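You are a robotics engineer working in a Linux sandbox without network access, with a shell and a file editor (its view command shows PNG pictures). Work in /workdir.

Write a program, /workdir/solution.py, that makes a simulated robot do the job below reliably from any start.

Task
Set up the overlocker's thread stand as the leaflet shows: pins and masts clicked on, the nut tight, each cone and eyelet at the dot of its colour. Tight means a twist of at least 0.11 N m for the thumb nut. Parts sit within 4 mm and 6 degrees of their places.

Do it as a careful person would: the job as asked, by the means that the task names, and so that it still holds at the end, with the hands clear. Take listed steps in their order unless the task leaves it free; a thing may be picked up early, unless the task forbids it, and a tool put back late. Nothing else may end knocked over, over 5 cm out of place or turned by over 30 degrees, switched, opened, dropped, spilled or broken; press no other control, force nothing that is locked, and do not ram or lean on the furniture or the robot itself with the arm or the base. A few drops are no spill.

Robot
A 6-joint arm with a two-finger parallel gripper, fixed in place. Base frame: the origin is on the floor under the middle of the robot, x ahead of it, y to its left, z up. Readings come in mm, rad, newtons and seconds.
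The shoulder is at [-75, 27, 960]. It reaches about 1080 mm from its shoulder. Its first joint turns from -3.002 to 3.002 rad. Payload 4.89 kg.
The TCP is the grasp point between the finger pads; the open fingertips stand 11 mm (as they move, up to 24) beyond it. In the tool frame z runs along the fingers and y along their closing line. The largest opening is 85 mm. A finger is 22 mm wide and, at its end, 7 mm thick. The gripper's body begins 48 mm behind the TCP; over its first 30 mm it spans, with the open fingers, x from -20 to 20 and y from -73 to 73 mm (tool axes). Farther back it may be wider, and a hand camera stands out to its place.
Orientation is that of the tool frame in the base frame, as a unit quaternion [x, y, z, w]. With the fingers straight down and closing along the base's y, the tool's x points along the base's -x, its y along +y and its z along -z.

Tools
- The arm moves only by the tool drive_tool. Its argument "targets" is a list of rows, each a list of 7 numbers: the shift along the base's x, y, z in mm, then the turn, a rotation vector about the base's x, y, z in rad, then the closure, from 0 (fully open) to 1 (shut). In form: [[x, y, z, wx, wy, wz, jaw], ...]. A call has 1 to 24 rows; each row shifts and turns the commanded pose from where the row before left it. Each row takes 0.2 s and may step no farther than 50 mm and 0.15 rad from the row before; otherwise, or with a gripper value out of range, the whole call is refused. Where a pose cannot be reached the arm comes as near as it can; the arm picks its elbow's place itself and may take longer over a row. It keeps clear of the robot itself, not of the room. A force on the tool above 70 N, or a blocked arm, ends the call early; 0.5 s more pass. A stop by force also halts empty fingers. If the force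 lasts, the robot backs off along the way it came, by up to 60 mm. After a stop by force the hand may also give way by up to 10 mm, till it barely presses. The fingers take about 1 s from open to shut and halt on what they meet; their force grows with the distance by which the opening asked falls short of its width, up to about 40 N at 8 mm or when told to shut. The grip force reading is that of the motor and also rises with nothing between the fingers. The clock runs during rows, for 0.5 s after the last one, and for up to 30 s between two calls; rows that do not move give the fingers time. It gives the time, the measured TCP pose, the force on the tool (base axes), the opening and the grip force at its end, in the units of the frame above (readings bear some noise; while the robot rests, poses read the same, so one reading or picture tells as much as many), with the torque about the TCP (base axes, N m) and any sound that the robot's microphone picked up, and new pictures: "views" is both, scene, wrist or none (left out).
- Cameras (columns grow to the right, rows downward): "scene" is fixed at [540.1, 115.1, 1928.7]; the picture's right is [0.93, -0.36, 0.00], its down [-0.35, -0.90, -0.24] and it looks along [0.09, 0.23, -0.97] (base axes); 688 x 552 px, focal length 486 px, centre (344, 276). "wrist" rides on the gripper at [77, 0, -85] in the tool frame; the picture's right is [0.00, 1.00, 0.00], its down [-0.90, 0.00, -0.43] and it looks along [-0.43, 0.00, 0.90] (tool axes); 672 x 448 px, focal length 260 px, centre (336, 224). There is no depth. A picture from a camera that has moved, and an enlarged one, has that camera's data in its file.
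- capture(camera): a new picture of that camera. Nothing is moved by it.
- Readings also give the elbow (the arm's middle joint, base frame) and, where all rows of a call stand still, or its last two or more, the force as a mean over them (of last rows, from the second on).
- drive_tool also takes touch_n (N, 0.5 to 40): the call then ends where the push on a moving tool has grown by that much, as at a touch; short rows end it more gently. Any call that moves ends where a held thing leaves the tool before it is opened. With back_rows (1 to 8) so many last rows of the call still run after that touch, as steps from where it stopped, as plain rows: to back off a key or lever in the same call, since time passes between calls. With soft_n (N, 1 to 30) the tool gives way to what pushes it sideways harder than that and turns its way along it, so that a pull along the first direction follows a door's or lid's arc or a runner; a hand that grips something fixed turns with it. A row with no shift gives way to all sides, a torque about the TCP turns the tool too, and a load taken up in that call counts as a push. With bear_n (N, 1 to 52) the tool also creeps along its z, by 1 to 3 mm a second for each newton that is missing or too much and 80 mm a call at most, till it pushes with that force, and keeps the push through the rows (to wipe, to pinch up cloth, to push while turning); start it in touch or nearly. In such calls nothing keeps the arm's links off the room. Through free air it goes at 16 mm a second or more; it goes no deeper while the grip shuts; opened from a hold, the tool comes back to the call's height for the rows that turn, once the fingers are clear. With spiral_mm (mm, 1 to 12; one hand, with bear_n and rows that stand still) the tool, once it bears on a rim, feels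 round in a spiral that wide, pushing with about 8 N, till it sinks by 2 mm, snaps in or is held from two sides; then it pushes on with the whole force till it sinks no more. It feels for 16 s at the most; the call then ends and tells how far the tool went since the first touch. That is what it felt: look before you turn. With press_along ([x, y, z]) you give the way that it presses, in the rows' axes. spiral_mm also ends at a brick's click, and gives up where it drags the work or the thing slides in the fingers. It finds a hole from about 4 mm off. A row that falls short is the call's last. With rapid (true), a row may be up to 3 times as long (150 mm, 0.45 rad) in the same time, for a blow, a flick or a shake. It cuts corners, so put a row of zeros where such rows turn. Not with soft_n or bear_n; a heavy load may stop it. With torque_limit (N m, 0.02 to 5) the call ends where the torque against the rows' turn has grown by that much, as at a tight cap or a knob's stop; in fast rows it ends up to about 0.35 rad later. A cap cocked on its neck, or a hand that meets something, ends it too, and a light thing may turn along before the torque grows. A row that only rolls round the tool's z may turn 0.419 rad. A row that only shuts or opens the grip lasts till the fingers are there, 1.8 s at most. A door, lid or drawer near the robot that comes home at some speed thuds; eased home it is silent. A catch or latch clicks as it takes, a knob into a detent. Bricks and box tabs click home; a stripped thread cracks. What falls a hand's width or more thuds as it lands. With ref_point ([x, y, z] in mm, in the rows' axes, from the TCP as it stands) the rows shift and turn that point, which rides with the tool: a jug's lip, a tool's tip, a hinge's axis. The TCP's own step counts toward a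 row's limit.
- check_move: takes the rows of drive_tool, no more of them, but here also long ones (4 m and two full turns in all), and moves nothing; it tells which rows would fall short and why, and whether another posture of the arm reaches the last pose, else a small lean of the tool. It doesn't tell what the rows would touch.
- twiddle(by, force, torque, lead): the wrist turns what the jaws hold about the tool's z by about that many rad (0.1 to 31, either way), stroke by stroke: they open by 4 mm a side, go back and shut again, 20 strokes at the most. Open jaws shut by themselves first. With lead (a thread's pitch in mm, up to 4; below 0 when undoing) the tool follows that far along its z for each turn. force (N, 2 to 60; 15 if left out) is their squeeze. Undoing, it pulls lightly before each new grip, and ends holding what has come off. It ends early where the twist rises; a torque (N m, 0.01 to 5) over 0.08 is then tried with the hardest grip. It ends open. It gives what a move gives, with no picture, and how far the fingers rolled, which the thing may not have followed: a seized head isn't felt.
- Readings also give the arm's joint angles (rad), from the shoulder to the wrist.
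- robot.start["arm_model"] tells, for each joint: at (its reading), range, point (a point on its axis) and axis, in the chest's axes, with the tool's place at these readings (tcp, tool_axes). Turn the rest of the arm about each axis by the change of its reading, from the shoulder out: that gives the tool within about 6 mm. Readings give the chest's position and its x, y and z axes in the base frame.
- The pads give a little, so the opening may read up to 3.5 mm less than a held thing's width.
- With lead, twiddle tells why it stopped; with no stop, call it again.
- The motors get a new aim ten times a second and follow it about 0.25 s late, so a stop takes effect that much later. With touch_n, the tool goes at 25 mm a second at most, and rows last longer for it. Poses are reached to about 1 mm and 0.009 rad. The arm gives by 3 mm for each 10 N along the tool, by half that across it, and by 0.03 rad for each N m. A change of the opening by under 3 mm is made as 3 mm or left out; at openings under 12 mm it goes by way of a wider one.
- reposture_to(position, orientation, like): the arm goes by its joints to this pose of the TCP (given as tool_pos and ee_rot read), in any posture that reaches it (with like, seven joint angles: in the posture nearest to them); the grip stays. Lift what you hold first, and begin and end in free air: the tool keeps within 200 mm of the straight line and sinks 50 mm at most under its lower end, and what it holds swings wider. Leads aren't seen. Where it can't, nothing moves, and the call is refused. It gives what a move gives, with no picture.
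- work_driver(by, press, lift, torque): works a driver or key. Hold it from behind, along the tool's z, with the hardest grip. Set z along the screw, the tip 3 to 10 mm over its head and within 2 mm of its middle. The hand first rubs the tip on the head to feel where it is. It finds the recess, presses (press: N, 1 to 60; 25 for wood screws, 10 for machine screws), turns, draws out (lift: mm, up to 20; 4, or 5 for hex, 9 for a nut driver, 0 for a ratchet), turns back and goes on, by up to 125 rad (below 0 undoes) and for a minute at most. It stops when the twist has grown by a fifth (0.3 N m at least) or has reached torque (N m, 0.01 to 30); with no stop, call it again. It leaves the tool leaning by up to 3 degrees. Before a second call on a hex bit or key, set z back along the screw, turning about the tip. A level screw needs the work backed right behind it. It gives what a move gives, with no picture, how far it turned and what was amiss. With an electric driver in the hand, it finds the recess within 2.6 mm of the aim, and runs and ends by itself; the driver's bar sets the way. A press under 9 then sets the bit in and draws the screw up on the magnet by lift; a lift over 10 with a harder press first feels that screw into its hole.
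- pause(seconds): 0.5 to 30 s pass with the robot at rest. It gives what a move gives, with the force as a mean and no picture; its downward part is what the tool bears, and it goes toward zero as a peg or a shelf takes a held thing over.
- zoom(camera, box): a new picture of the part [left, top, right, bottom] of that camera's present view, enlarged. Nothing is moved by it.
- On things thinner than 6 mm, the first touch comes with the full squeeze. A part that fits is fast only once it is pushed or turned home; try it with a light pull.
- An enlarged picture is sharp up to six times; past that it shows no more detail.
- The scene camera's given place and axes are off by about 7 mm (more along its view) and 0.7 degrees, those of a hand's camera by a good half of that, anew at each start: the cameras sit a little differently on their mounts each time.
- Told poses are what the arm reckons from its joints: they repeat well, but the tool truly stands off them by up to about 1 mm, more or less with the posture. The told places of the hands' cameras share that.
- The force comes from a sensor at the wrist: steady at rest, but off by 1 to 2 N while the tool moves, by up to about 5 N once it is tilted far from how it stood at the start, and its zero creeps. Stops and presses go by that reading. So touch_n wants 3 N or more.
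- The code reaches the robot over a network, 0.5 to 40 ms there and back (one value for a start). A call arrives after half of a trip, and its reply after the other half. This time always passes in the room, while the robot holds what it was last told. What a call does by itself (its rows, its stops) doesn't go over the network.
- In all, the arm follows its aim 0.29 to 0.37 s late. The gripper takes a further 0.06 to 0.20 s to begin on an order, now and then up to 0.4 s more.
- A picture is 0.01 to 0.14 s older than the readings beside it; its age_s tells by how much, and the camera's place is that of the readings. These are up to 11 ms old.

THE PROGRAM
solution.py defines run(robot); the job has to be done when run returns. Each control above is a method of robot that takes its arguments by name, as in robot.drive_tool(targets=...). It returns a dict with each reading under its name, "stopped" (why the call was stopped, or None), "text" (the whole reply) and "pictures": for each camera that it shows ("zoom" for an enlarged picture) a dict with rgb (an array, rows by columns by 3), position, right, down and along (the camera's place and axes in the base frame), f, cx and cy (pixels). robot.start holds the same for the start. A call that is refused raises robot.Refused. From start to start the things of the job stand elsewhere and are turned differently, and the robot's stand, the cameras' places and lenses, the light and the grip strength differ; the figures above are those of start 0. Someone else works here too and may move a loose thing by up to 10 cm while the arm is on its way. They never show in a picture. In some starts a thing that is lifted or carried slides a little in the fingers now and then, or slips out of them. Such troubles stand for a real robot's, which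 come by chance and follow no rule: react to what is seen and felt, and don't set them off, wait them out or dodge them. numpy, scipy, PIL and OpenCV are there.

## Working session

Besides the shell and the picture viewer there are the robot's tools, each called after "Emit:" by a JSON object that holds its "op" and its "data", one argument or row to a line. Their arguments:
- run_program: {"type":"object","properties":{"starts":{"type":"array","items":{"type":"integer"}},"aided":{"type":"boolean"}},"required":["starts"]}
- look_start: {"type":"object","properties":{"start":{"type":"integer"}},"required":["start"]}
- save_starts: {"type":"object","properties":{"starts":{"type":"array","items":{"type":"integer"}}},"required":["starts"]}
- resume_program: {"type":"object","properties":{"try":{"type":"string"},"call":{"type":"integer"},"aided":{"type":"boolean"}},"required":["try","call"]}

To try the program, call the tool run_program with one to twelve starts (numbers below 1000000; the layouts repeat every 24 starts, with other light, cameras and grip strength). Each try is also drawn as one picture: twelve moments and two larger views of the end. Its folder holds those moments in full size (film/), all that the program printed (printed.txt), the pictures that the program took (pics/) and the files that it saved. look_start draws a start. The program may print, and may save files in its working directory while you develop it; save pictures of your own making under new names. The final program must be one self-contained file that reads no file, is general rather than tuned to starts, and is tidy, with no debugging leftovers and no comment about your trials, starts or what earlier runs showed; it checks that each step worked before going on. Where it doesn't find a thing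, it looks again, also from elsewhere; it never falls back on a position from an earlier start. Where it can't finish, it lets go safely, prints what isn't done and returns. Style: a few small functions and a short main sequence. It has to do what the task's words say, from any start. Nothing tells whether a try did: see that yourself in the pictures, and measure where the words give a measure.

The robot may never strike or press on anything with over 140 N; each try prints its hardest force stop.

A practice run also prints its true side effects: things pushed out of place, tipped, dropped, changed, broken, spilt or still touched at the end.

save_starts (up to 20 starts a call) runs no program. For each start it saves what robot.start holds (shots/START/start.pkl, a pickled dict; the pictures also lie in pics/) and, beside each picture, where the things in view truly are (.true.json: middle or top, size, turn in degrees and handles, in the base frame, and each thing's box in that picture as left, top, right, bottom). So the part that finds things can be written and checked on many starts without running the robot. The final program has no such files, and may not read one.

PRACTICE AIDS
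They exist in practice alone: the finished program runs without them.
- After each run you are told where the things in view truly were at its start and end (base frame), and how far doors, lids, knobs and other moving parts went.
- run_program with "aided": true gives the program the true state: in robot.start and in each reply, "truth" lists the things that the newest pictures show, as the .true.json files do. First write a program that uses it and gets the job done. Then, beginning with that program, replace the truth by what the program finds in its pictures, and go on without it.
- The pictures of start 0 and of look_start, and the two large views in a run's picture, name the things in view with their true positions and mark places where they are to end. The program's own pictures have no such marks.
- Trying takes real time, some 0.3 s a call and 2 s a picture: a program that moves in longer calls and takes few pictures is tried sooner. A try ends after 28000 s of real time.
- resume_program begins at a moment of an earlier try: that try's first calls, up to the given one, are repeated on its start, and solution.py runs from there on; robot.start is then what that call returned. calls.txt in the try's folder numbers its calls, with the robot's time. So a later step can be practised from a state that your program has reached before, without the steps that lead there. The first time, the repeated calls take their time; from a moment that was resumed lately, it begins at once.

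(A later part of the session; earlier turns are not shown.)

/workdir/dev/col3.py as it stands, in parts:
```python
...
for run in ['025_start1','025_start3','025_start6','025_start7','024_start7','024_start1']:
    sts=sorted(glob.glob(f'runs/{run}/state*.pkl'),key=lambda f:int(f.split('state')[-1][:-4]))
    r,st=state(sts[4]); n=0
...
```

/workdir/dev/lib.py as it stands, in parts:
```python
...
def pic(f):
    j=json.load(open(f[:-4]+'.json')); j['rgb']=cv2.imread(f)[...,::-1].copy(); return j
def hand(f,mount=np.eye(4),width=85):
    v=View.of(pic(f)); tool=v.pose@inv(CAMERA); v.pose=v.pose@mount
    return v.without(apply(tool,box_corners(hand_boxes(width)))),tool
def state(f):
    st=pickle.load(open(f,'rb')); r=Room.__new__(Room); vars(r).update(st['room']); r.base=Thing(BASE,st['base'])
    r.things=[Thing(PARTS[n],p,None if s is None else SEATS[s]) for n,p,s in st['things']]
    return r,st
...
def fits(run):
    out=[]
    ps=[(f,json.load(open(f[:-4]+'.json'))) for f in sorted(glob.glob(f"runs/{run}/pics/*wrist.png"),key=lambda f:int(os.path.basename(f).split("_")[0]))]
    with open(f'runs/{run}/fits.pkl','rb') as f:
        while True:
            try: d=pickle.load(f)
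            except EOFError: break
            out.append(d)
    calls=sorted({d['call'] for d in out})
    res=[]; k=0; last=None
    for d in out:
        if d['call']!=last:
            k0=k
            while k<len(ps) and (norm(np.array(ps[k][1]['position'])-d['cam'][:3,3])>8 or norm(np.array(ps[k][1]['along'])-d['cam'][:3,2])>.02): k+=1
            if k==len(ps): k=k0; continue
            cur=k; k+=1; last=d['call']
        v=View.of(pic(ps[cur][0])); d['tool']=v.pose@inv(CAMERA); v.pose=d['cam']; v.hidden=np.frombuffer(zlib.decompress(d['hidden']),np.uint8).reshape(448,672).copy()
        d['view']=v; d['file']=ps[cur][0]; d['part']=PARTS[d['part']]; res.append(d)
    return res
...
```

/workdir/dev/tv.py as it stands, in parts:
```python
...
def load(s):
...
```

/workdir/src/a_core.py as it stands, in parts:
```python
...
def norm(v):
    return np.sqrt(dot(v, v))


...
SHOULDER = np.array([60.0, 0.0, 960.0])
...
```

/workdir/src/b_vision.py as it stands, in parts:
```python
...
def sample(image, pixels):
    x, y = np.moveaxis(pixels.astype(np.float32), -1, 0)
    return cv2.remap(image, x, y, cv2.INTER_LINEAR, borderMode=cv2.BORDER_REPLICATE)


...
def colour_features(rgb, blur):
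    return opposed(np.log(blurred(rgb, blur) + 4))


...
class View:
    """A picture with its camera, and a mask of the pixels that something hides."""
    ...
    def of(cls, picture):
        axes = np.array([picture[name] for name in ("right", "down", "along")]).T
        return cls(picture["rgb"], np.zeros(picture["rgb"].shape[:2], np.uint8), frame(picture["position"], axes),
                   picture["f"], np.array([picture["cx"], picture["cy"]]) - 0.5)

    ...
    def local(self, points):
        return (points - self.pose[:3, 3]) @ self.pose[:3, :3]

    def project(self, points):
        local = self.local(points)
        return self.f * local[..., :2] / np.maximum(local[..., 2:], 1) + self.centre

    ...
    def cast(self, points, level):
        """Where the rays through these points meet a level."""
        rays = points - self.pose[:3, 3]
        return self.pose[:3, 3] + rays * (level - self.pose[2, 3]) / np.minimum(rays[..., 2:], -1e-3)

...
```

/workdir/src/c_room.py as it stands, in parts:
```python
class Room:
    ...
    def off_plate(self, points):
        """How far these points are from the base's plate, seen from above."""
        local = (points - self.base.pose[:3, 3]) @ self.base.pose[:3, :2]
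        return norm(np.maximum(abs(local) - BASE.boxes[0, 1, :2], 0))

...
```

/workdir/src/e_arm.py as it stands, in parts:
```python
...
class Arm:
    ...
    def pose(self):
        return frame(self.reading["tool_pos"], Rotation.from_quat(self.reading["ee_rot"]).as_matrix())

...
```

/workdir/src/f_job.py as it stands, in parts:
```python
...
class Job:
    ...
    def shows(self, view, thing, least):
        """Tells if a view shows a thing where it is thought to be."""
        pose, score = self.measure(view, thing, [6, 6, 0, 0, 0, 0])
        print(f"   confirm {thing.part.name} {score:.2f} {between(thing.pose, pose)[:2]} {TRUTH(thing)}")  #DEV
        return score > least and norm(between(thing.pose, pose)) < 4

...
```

```bash
cd /workdir && grep -E "INJECT|Setback|sought|   ! |drag|plan|@call|confirm" runs/028_start49/printed.txt | cut -c1-170 | sed 's/| true.*\] yaw/| yaw/; s/ z \[.*//' | grep -v confirm | sed -n 1,75p
```

```text
@call 0 clock 0.0 real 0 cpu 0
@call 21 clock 41.7 real 63 cpu 14
   sought long mast 0.82 [1099.65  233.36  752.4 ] slant 96 | yaw -48.0 tilt 96
@call 94 clock 273.8 real 478 cpu 145
   plan spool pin cost 306 w 8 askew 0.0 up 1 seat False lean 39->60 q [1.09 0.79 1.5  1.85 2.1  2.33] -> [0.69 0.88 1.42 1.58 0.73 0.7 ]
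@call 109 clock 334.0 real 529 cpu 155
   plan spool pin cost 0 w 8 askew 0.0 up 1 seat True lean 0->0 q [1.01 0.66 1.65 2.31 1.57 0.05] -> [ 0.62  1.16  0.63  1.79  1.57 -0.09]
@call 130 clock 372.6 real 569 cpu 163
   plan spool pin cost 363 w 8 askew 0.0 up -0 seat False lean 2->2 q [ 1.12  0.82  1.42  2.22  1.55 -2.16] -> [1.09 0.75 1.56 2.34 1.57 0.05]
@call 145 clock 410.5 real 603 cpu 170
   plan spool pin cost 280 w 8 askew 0.0 up 1 seat False lean 44->55 q [1.08 1.25 0.54 1.03 1.55 0.02] -> [1.07 0.89 2.04 3.9  1.59 0.02]
@call 159 clock 444.0 real 635 cpu 178
   plan spool pin cost 0 w 8 askew 0.0 up 1 seat True lean 0->0 q [1.07 0.72 1.53 2.25 1.57 0.02] -> [0.53 1.08 0.79 1.87 1.57 0.08]
@call 180 clock 483.9 real 679 cpu 187
   plan spool pin cost 445 w 8 askew 0.0 up -0 seat False lean 42->42 q [ 0.46  0.71  1.94  2.78  0.86 -1.38] -> [1.11 0.82 1.97 3.51 1.61 0.04]
@call 195 clock 529.6 real 722 cpu 198
   plan spool pin cost 280 w 8 askew 0.0 up 1 seat False lean 44->55 q [1.09 1.25 0.53 1.02 1.55 0.02] -> [1.07 0.89 2.04 3.9  1.59 0.02]
@call 209 clock 563.3 real 749 cpu 205
   plan spool pin cost 0 w 8 askew 0.0 up 1 seat True lean 0->0 q [1.07 0.72 1.53 2.26 1.57 0.02] -> [ 0.44  1.04  0.88  1.92  1.57 -0.01]
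   INJECTED drop at share 0.54 at [526.9 520.1 854.6]
Setback: the spool pin slipped out of the fingers.
   sought spool pin 0.70 [526.65 519.51 773.87] slant 0 | yaw -155.0 tilt 0
@call 241 clock 640.4 real 831 cpu 233
   plan spool pin cost 3 w 8 askew 0.0 up 1 seat True lean 10->10 q [0.64 0.79 1.36 1.98 1.56 0.07] -> [ 0.44  1.18  0.56  1.56  1.57 -0.01]
@call 264 clock 680.1 real 877 cpu 240
   plan spool pin cost 532 w 8 askew 6.0 up -0 seat False lean 64->64 q [0.46 0.86 1.62 1.87 0.57 0.88] -> [0.56 1.07 1.06 1.09 1.07 0.28]
@call 278 clock 711.3 real 904 cpu 246
   plan spool pin cost 283 w 8 askew 0.0 up 1 seat False lean 49->50 q [0.61 0.9  1.3  1.44 1.15 0.41] -> [0.81 0.8  2.25 3.92 1.65 0.07]
@call 292 clock 741.8 real 926 cpu 248
   plan spool pin cost 1 w 8 askew 0.0 up 1 seat True lean 5->5 q [0.77 0.57 1.87 2.52 1.58 0.08] -> [ 0.35  0.97  1.04  2.1   1.56 -0.11]
@call 314 clock 776.8 real 969 cpu 253
   plan cone holder cost 0 w 50 askew 0.0 up 1 seat True lean 0->0 q [0.38 0.58 1.9  2.48 1.57 0.12] -> [ 0.62  1.17  0.65  1.82  1.57 -0.35]
@call 333 clock 810.8 real 1010 cpu 259
   plan cone holder cost 22 w 50 askew 0.0 up 1 seat True lean 25->25 q [0.31 1.26 0.58 1.82 2.01 1.63] -> [ 0.44  0.96  1.23  2.5   1.26 -0.75]
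   INJECTED drop at share 0.07 at [878.1 321.2 802.4]
Setback: the cone holder slipped out of the fingers.
   sought cone holder 0.77 [873.57 327.67 756.52] slant 2 | yaw 3.0 tilt 0
@call 367 clock 901.3 real 1113 cpu 290
   plan cone holder cost 141 w 49 askew 0.0 up 1 seat True lean 50->50 q [ 0.3   1.46  0.46  2.42  2.32 -2.25] -> [0.32 1.27 0.55 1.39 0.79 0.99]
@call 391 clock 961.5 real 1170 cpu 299
   plan cone holder cost 12 w 50 askew 0.0 up 1 seat True lean 20->20 q [ 0.32  1.23  0.61  1.83  1.92 -1.53] -> [0.38 1.25 0.45 1.43 1.35 0.68]
@call 416 clock 1008.1 real 1223 cpu 304
Setback: the fingers cannot get at the cone holder.
@call 429 clock 1030.4 real 1245 cpu 309
Setback: the fingers cannot get at the cone holder.
@call 454 clock 1082.2 real 1295 cpu 315
   sought cone holder 0.89 [856.41 100.78 756.04] slant 0 | yaw -51.0 tilt 0
Setback: the fingers cannot get at the cone holder.
@call 488 clock 1154.8 real 1365 cpu 327
   sought cone holder 0.89 [856.36 100.96 756.04] slant 0 | yaw -51.0 tilt 0
Setback: the fingers cannot get at the cone holder.
@call 522 clock 1227.7 real 1425 cpu 339
   sought cone holder 0.89 [856.38 100.59 756.04] slant 0 | yaw -51.0 tilt 0
Setback: the fingers cannot get at the cone holder.
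@call 556 clock 1300.9 real 1494 cpu 351
   sought cone holder 0.89 [856.72 100.92 756.04] slant 0 | yaw -51.0 tilt 0
Setback: the fingers cannot get at the cone holder.
```

```bash
cd /workdir && cat > /tmp/v4.py <<'EOF'
import sys
exec(open('/workdir/dev/lib.py').read())
run=sys.argv[1]
r,st=state(f'runs/{run}/state{sys.argv[2]}.pkl')
fs=sorted(glob.glob(f'runs/{run}/pics/*scene.png'),key=lambda f:int(os.path.basename(f).split('_')[0]))
z=int(os.path.basename(sorted(glob.glob(f'runs/{run}/pics/*zoom.png'))[0]).split('_')[0])
f=[f for f in fs if int(os.path.basename(f).split('_')[0])<=z][-1]
v=View.of(pic(f)); v.pose=r.scene_fix@v.pose
im=cv2.resize(v.rgb[...,::-1],None,fx=2,fy=2)
for p in v.project(r.clutter[r.clutter[:,2]<r.level+15]): cv2.circle(im,np.int32(p*2),3,(0,0,255),-1)
for p in v.project(r.spots): cv2.circle(im,np.int32(p*2),1,(0,160,0),-1)
for t in r.known: cv2.circle(im,np.int32(v.project(t.middle)*2),4,(255,0,255),1)
cv2.imwrite('pics/m.png',im)
EOF
python3 /tmp/v4.py 028_start49 21
```

```text
(no output)
```

View /workdir/pics/m.png

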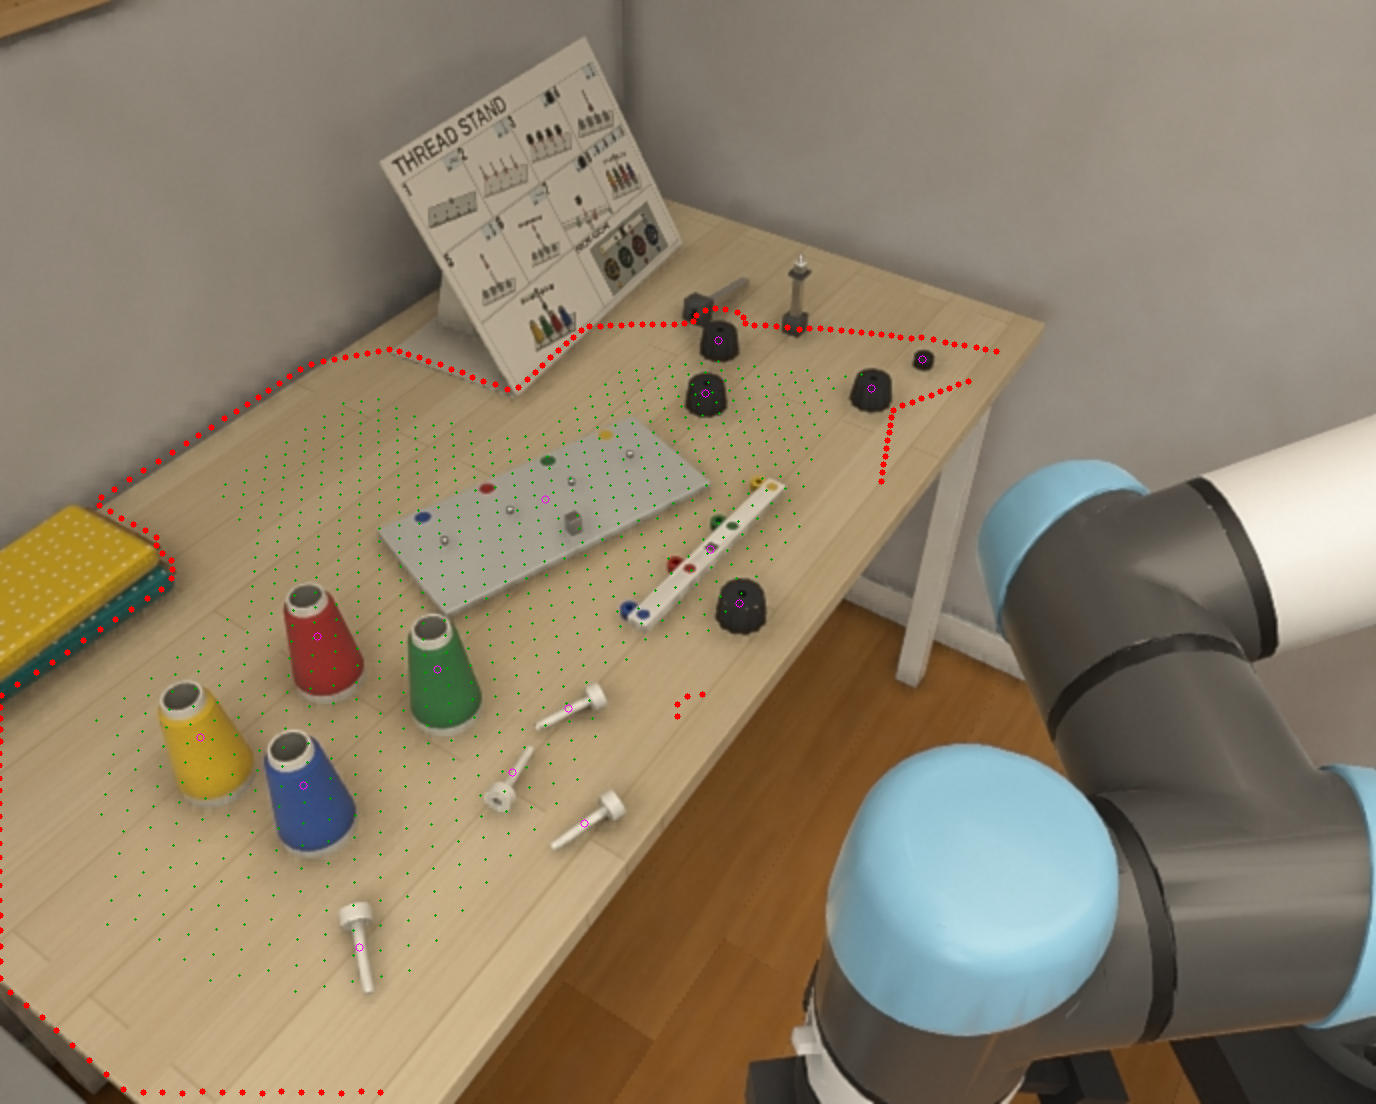

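```bash
cd /workdir && ls shots | tr '\n' ' '; cat > /tmp/t8.py <<'EOF'
exec(open('/workdir/dev/lib.py').read())
seen=set()
for f in sorted(glob.glob('runs/02[4-8]*/pics/000_scene.json')+glob.glob('runs/02[4-8]*/pics/001_scene.json')+glob.glob('shots/*/pics/000_scene.json')):
    s=int(f.split('/')[1].split('start')[-1])
    if s in seen: continue
    seen.add(s); j=json.load(open(f)); print(s,s%24,np.int32(j['position']),np.array(j['along']),round(j['f']))
EOF
python3 /tmp/t8.py | sort -k2,2n -k1,1n
```

```text
0 1 10 11 2 3 4 5 6 7 8 9 0 0 [ 540  115 1928] [ 0.09  0.23 -0.97] 486
24 0 [ 461   61 2272] [ 0.04  0.21 -0.98] 646
1 1 [ 616   58 1905] [ 0.04  0.23 -0.97] 470
25 1 [ 486  164 1920] [ 0.11  0.16 -0.98] 522
49 1 [-190  556 1570] [ 0.7  -0.14 -0.7 ] 569
2 2 [ 801 -101 1774] [-0.2   0.5  -0.84] 551
26 2 [ 607  104 1910] [-0.04  0.31 -0.95] 552
50 2 [ 260  310 1925] [ 0.24  0.16 -0.96] 627
3 3 [ 156  127 2195] [ 0.28  0.21 -0.94] 758
27 3 [ 502  210 1927] [ 0.07  0.2  -0.98] 500
4 4 [ 686   21 1871] [-0.03  0.36 -0.93] 610
28 4 [  97  148 2187] [ 0.29  0.18 -0.94] 723
52 4 [ 298  184 1886] [ 0.21  0.2  -0.96] 609
5 5 [ 390  335 1942] [ 0.1   0.15 -0.98] 526
29 5 [ 159  293 1873] [ 0.29  0.19 -0.94] 558
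6 6 [ 286  224 2274] [ 0.2   0.1  -0.98] 669
30 6 [ 580  128 1948] [ 0.03  0.17 -0.98] 468
54 6 [ 471  255 1955] [ 0.08  0.09 -0.99] 493
7 7 [ 324 -262 1929] [ 0.14 -0.04 -0.99] 473
31 7 [ 256 -305 1918] [ 0.22 -0.03 -0.97] 491
55 7 [ 161 -377 1891] [ 0.32 -0.06 -0.94] 545
8 8 [  51 -271 2237] [ 0.29 -0.04 -0.96] 674
32 8 [ 311 -273 1939] [ 0.12 -0.04 -0.99] 494
56 8 [ 309 -219 1935] [ 0.12 -0.06 -0.99] 504
9 9 [ 339 -106 2159] [ 0.16  0.29 -0.94] 748
33 9 [ 387  181 1879] [ 0.21  0.14 -0.97] 540
10 10 [ 283  319 1923] [ 0.14  0.04 -0.99] 448
34 10 [ 347  253 1928] [ 0.07  0.13 -0.99] 535
58 10 [ 173  130 2236] [ 0.2   0.19 -0.96] 758
11 11 [ 543  -25 1904] [ 0.08  0.19 -0.98] 524
35 11 [ 436 -239 2192] [ 0.15  0.29 -0.94] 758
59 11 [ 602  -29 1906] [ 0.06  0.19 -0.98] 497
```

Emit:
{"op": "save_starts", "data": {
  "starts": [72,73,74,75,76,77,78,79,80,81,82,83,96,97,98,99,100,101,102,103]
}}

```text
shots/72: start.pkl, pics/000_scene.true.json, pics/000_wrist.true.json
shots/73: start.pkl, pics/000_scene.true.json, pics/000_wrist.true.json
shots/74: start.pkl, pics/000_scene.true.json, pics/000_wrist.true.json
shots/75: start.pkl, pics/000_scene.true.json, pics/000_wrist.true.json
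shots/76: start.pkl, pics/000_scene.true.json, pics/000_wrist.true.json
shots/77: start.pkl, pics/000_scene.true.json, pics/000_wrist.true.json
shots/78: start.pkl, pics/000_scene.true.json, pics/000_wrist.true.json
shots/79: start.pkl, pics/000_scene.true.json, pics/000_wrist.true.json
shots/80: start.pkl, pics/000_scene.true.json, pics/000_wrist.true.json
shots/81: start.pkl, pics/000_scene.true.json, pics/000_wrist.true.json
shots/82: start.pkl, pics/000_scene.true.json, pics/000_wrist.true.json
shots/83: start.pkl, pics/000_scene.true.json, pics/000_wrist.true.json
shots/96: start.pkl, pics/000_scene.true.json, pics/000_wrist.true.json
shots/97: start.pkl, pics/000_scene.true.json, pics/000_wrist.true.json
shots/98: start.pkl, pics/000_scene.true.json, pics/000_wrist.true.json
shots/99: start.pkl, pics/000_scene.true.json, pics/000_wrist.true.json
shots/100: start.pkl, pics/000_scene.true.json, pics/000_wrist.true.json
shots/101: start.pkl, pics/000_scene.true.json, pics/000_wrist.true.json
shots/102: start.pkl, pics/000_scene.true.json, pics/000_wrist.true.json
shots/103: start.pkl, pics/000_scene.true.json, pics/000_wrist.true.json
```

Emit:
{"op": "save_starts", "data": {
  "starts": [104,105,106,107,120,121,122,123,124,125,126,127,128,129,130,131,144,145,146,147]
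}}

```text
shots/104: start.pkl, pics/000_scene.true.json, pics/000_wrist.true.json
shots/105: start.pkl, pics/000_scene.true.json, pics/000_wrist.true.json
shots/106: start.pkl, pics/000_scene.true.json, pics/000_wrist.true.json
shots/107: start.pkl, pics/000_scene.true.json, pics/000_wrist.true.json
shots/120: start.pkl, pics/000_scene.true.json, pics/000_wrist.true.json
shots/121: start.pkl, pics/000_scene.true.json, pics/000_wrist.true.json
shots/122: start.pkl, pics/000_scene.true.json, pics/000_wrist.true.json
shots/123: start.pkl, pics/000_scene.true.json, pics/000_wrist.true.json
shots/124: start.pkl, pics/000_scene.true.json, pics/000_wrist.true.json
shots/125: start.pkl, pics/000_scene.true.json, pics/000_wrist.true.json
shots/126: start.pkl, pics/000_scene.true.json, pics/000_wrist.true.json
shots/127: start.pkl, pics/000_scene.true.json, pics/000_wrist.true.json
shots/128: start.pkl, pics/000_scene.true.json, pics/000_wrist.true.json
shots/129: start.pkl, pics/000_scene.true.json, pics/000_wrist.true.json
shots/130: start.pkl, pics/000_scene.true.json, pics/000_wrist.true.json
shots/131: start.pkl, pics/000_scene.true.json, pics/000_wrist.true.json
shots/144: start.pkl, pics/000_scene.true.json, pics/000_wrist.true.json
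shots/145: start.pkl, pics/000_scene.true.json, pics/000_wrist.true.json
shots/146: start.pkl, pics/000_scene.true.json, pics/000_wrist.true.json
shots/147: start.pkl, pics/000_scene.true.json, pics/000_wrist.true.json
```

Emit:
{"op": "save_starts", "data": {
  "starts": [148,149,150,151,152,153,154,155,168,169,170,171,172,173,174,175,176,177,178,179]
}}

```text
shots/148: start.pkl, pics/000_scene.true.json, pics/000_wrist.true.json
shots/149: start.pkl, pics/000_scene.true.json, pics/000_wrist.true.json
shots/150: start.pkl, pics/000_scene.true.json, pics/000_wrist.true.json
shots/151: start.pkl, pics/000_scene.true.json, pics/000_wrist.true.json
shots/152: start.pkl, pics/000_scene.true.json, pics/000_wrist.true.json
shots/153: start.pkl, pics/000_scene.true.json, pics/000_wrist.true.json
shots/154: start.pkl, pics/000_scene.true.json, pics/000_wrist.true.json
shots/155: start.pkl, pics/000_scene.true.json, pics/000_wrist.true.json
shots/168: start.pkl, pics/000_scene.true.json, pics/000_wrist.true.json
shots/169: start.pkl, pics/000_scene.true.json, pics/000_wrist.true.json
shots/170: start.pkl, pics/000_scene.true.json, pics/000_wrist.true.json
shots/171: start.pkl, pics/000_scene.true.json, pics/000_wrist.true.json
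shots/172: start.pkl, pics/000_scene.true.json, pics/000_wrist.true.json
shots/173: start.pkl, pics/000_scene.true.json, pics/000_wrist.true.json
shots/174: start.pkl, pics/000_scene.true.json, pics/000_wrist.true.json
shots/175: start.pkl, pics/000_scene.true.json, pics/000_wrist.true.json
shots/176: start.pkl, pics/000_scene.true.json, pics/000_wrist.true.json
shots/177: start.pkl, pics/000_scene.true.json, pics/000_wrist.true.json
shots/178: start.pkl, pics/000_scene.true.json, pics/000_wrist.true.json
shots/179: start.pkl, pics/000_scene.true.json, pics/000_wrist.true.json
```

```bash
cd /workdir && cat > /tmp/t8.py <<'EOF'
exec(open('/workdir/dev/lib.py').read())
L=[]
for f in glob.glob('shots/*/pics/000_scene.json'):
    s=int(f.split('/')[1]); j=json.load(open(f)); L.append((j['along'][2],s,j))
L.sort(key=lambda t:-t[0]); print(len(L))
for a,s,j in L[:12]: print(s,s%24,np.int32(j['position']),np.array(j['along']),round(j['f']))
ims=[]
for a,s,j in L[:6]:
    im=cv2.imread(f'shots/{s}/pics/000_scene.png'); cv2.putText(im,str(s),(10,30),0,1,(0,0,255),2); ims.append(cv2.resize(im,None,fx=.75,fy=.75))
cv2.imwrite('pics/m.png',np.vstack([np.hstack(ims[:3]),np.hstack(ims[3:])]))
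# do things' places depend on the layout alone?
for s in (1,73,97,121):
    T=json.load(open(f'shots/{s}/pics/000_scene.true.json')); T=T if isinstance(T,list) else T['things']
    print(s,[(t['name'][-6:],t.get('centre')) for t in T if 'base' in t['name'] or 'long' in t['name']])
EOF
python3 /tmp/t8.py
```

```text
72
83 11 [-609  733 1248] [ 0.9  -0.32 -0.31] 758
177 9 [-236  430 1447] [ 0.79  0.02 -0.61] 674
178 10 [-519  752 1770] [ 0.69 -0.23 -0.69] 754
97 1 [   2  375 1769] [ 0.56  0.   -0.83] 544
2 2 [ 801 -101 1774] [-0.2   0.5  -0.84] 551
172 4 [ 187  -40 2171] [ 0.24  0.31 -0.92] 752
79 7 [ 184   46 2207] [ 0.27 -0.27 -0.93] 732
77 5 [ 209  271 1888] [ 0.29  0.24 -0.93] 577
131 11 [ 339   46 1905] [ 0.31  0.2  -0.93] 618
75 3 [ 216  243 1858] [ 0.31  0.2  -0.93] 595
4 4 [ 686   21 1871] [-0.03  0.36 -0.93] 610
99 3 [ 652   53 1893] [-0.04  0.35 -0.94] 546
1 [('d base', [729.0, 507.0, 756.0]), ('g mast', [1098.0, 233.0, 752.0])]
73 [('d base', [729.0, 507.0, 756.0]), ('g mast', [1098.0, 233.0, 752.0])]
97 [('d base', [729.0, 507.0, 756.0]), ('g mast', [1098.0, 233.0, 752.0])]
121 [('d base', [729.0, 507.0, 756.0]), ('g mast', [1098.0, 233.0, 752.0])]
```

View /workdir/pics/m.png

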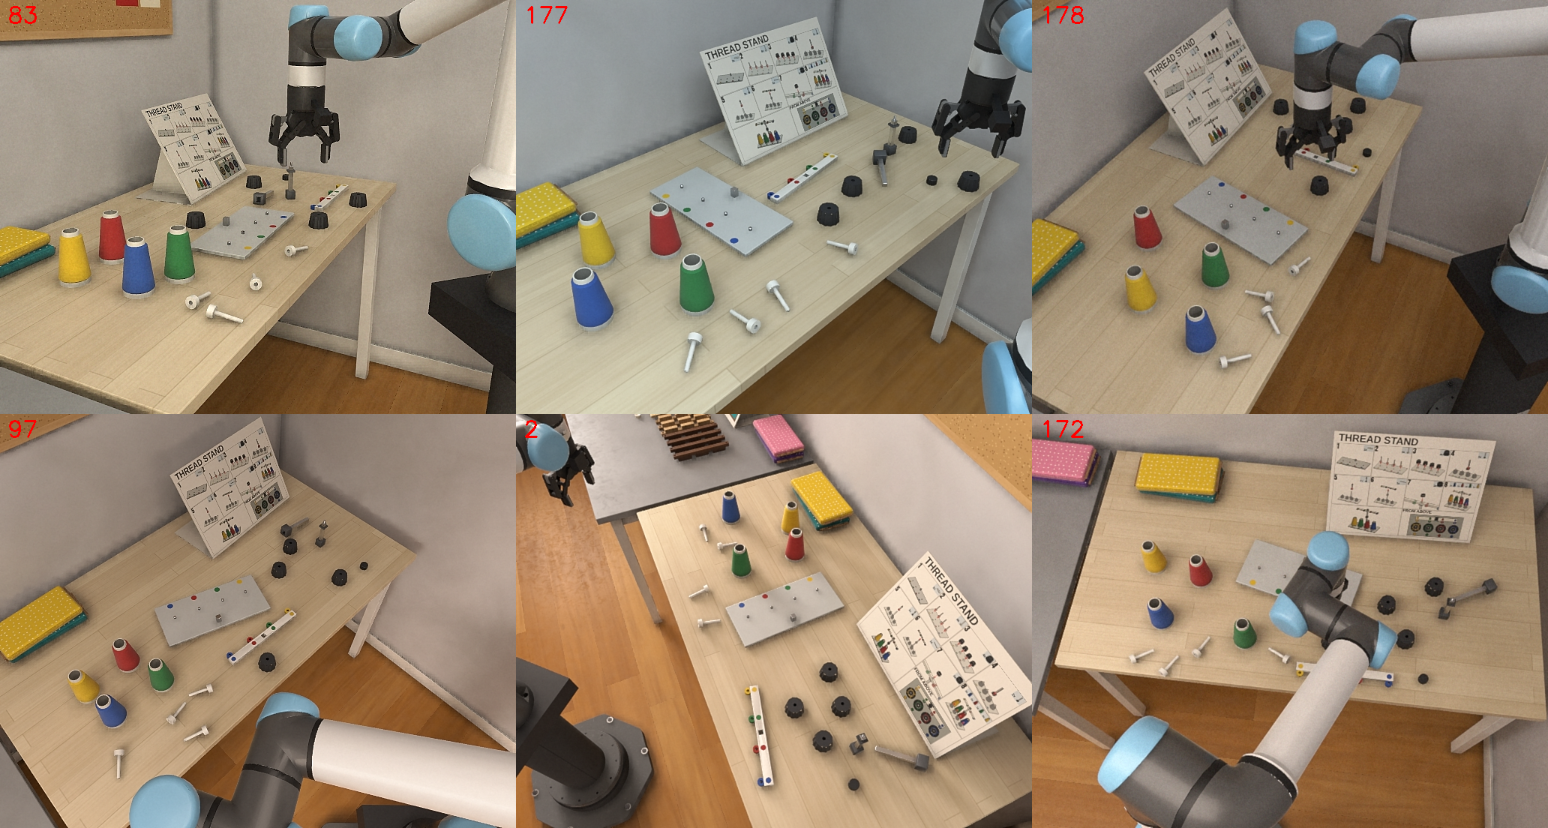

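```bash
cd /workdir && cp -r src bak/src_028 && cat > /tmp/t9.py <<'EOF'
exec(open('/workdir/dev/lib.py').read())
L=[]
for f in glob.glob('shots/*/pics/000_scene.json'):
    s=int(f.split('/')[1]); v=View.of(pic(f[:-5]+'.png')); c=v.cast(v.pose[:3,3]+v.pose[:3,2],740)
    T=json.load(open(f[:-5]+'.true.json')); T=T if isinstance(T,list) else T['things']
    P=np.array([t['centre'] for t in T if t.get('centre') and abs(t['centre'][2]-770)<60])-SHOULDER
    az=np.arctan2(P[:,1],P[:,0])-np.arctan2(c[1],c[0]-60)
    w=json.load(open(f.replace('scene','wrist')))
    L.append((s%24,s,round(np.arctan2(c[1],c[0]-60),2),int(norm((c-SHOULDER)[:2])),az.min().round(2),az.max().round(2),int(norm(P[:,:2]).min()),int(norm(P[:,:2]).max()),w['f'],w['position'][2],v.pose[2,2]))
L=np.array(sorted(L)); print(L.min(0),L.max(0),sep='\n'); print(L[L[:,-1]>-.85])
# wood in the two cameras
for run in sorted(glob.glob('runs/02[78]*')):
    try: r,st=state(sorted(glob.glob(run+'/state*.pkl'),key=os.path.getmtime)[1])
    except IndexError: continue
    f=sorted(glob.glob(run+'/pics/*wrist.png'))[2]; v,_=hand(f); px=v.project(r.spots); ok=v.shows(px[None])[0]&(v.local(r.spots)[:,2]>100)&(r.off_plate(r.spots)>20)
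    print(run[-7:],np.median(sample(colour_features(v.rgb,2),px[ok][None])[0],0)-r.wood,end='; ')
EOF
python3 /tmp/t9.py
```

```text
[   0.      0.     -0.76  529.     -0.81    0.53  440.    891.    259.7  1062.6    -0.99]
[  11.    179.      0.88  822.     -0.33    0.95  618.   1063.    259.7  1172.5    -0.31]
[[   1.     97.      0.54  743.     -0.41    0.76  590.   1063.    259.7  1097.8    -0.83]
 [   2.      2.      0.79  716.     -0.52    0.56  561.    996.    259.7  1145.9    -0.84]
 [   9.    177.      0.63  769.     -0.65    0.59  556.    967.    259.7  1069.9    -0.61]
 [  10.    178.      0.75  604.     -0.68    0.76  501.    908.    259.7  1091.5    -0.69]
 [  11.     83.      0.26  822.     -0.33    0.95  502.    997.    259.7  1062.6    -0.31]]
start25 [ 0.06 -0.01  0.02]; start26 [ 0.27 -0.   -0.  ]; start27 [ 0.02 -0.05  0.01]; start28 [ 0.01  0.01 -0.  ]; start30 [ 0.02  0.06 -0.01]; start31 [-0.1   0.01 -0.  ]; start32 [-0.03 -0.09  0.02]; start33 [ 0.03 -0.03  0.  ]; start34 [ 0.19 -0.06 -0.01]; start35 [ 0.06 -0.01 -0.01]; start49 [ 0.2   0.03 -0.01]; start50 [ 0.11 -0.01 -0.01]; start52 [ 0.06 -0.02 -0.  ]; start54 [ 0.17  0.01 -0.01]; start55 [ 0.02 -0.   -0.01]; start56 [ 0.12 -0.11  0.01]; start58 [ 0.03 -0.03  0.  ]; start59 [ 0.11 -0.02 -0.01]; 
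```

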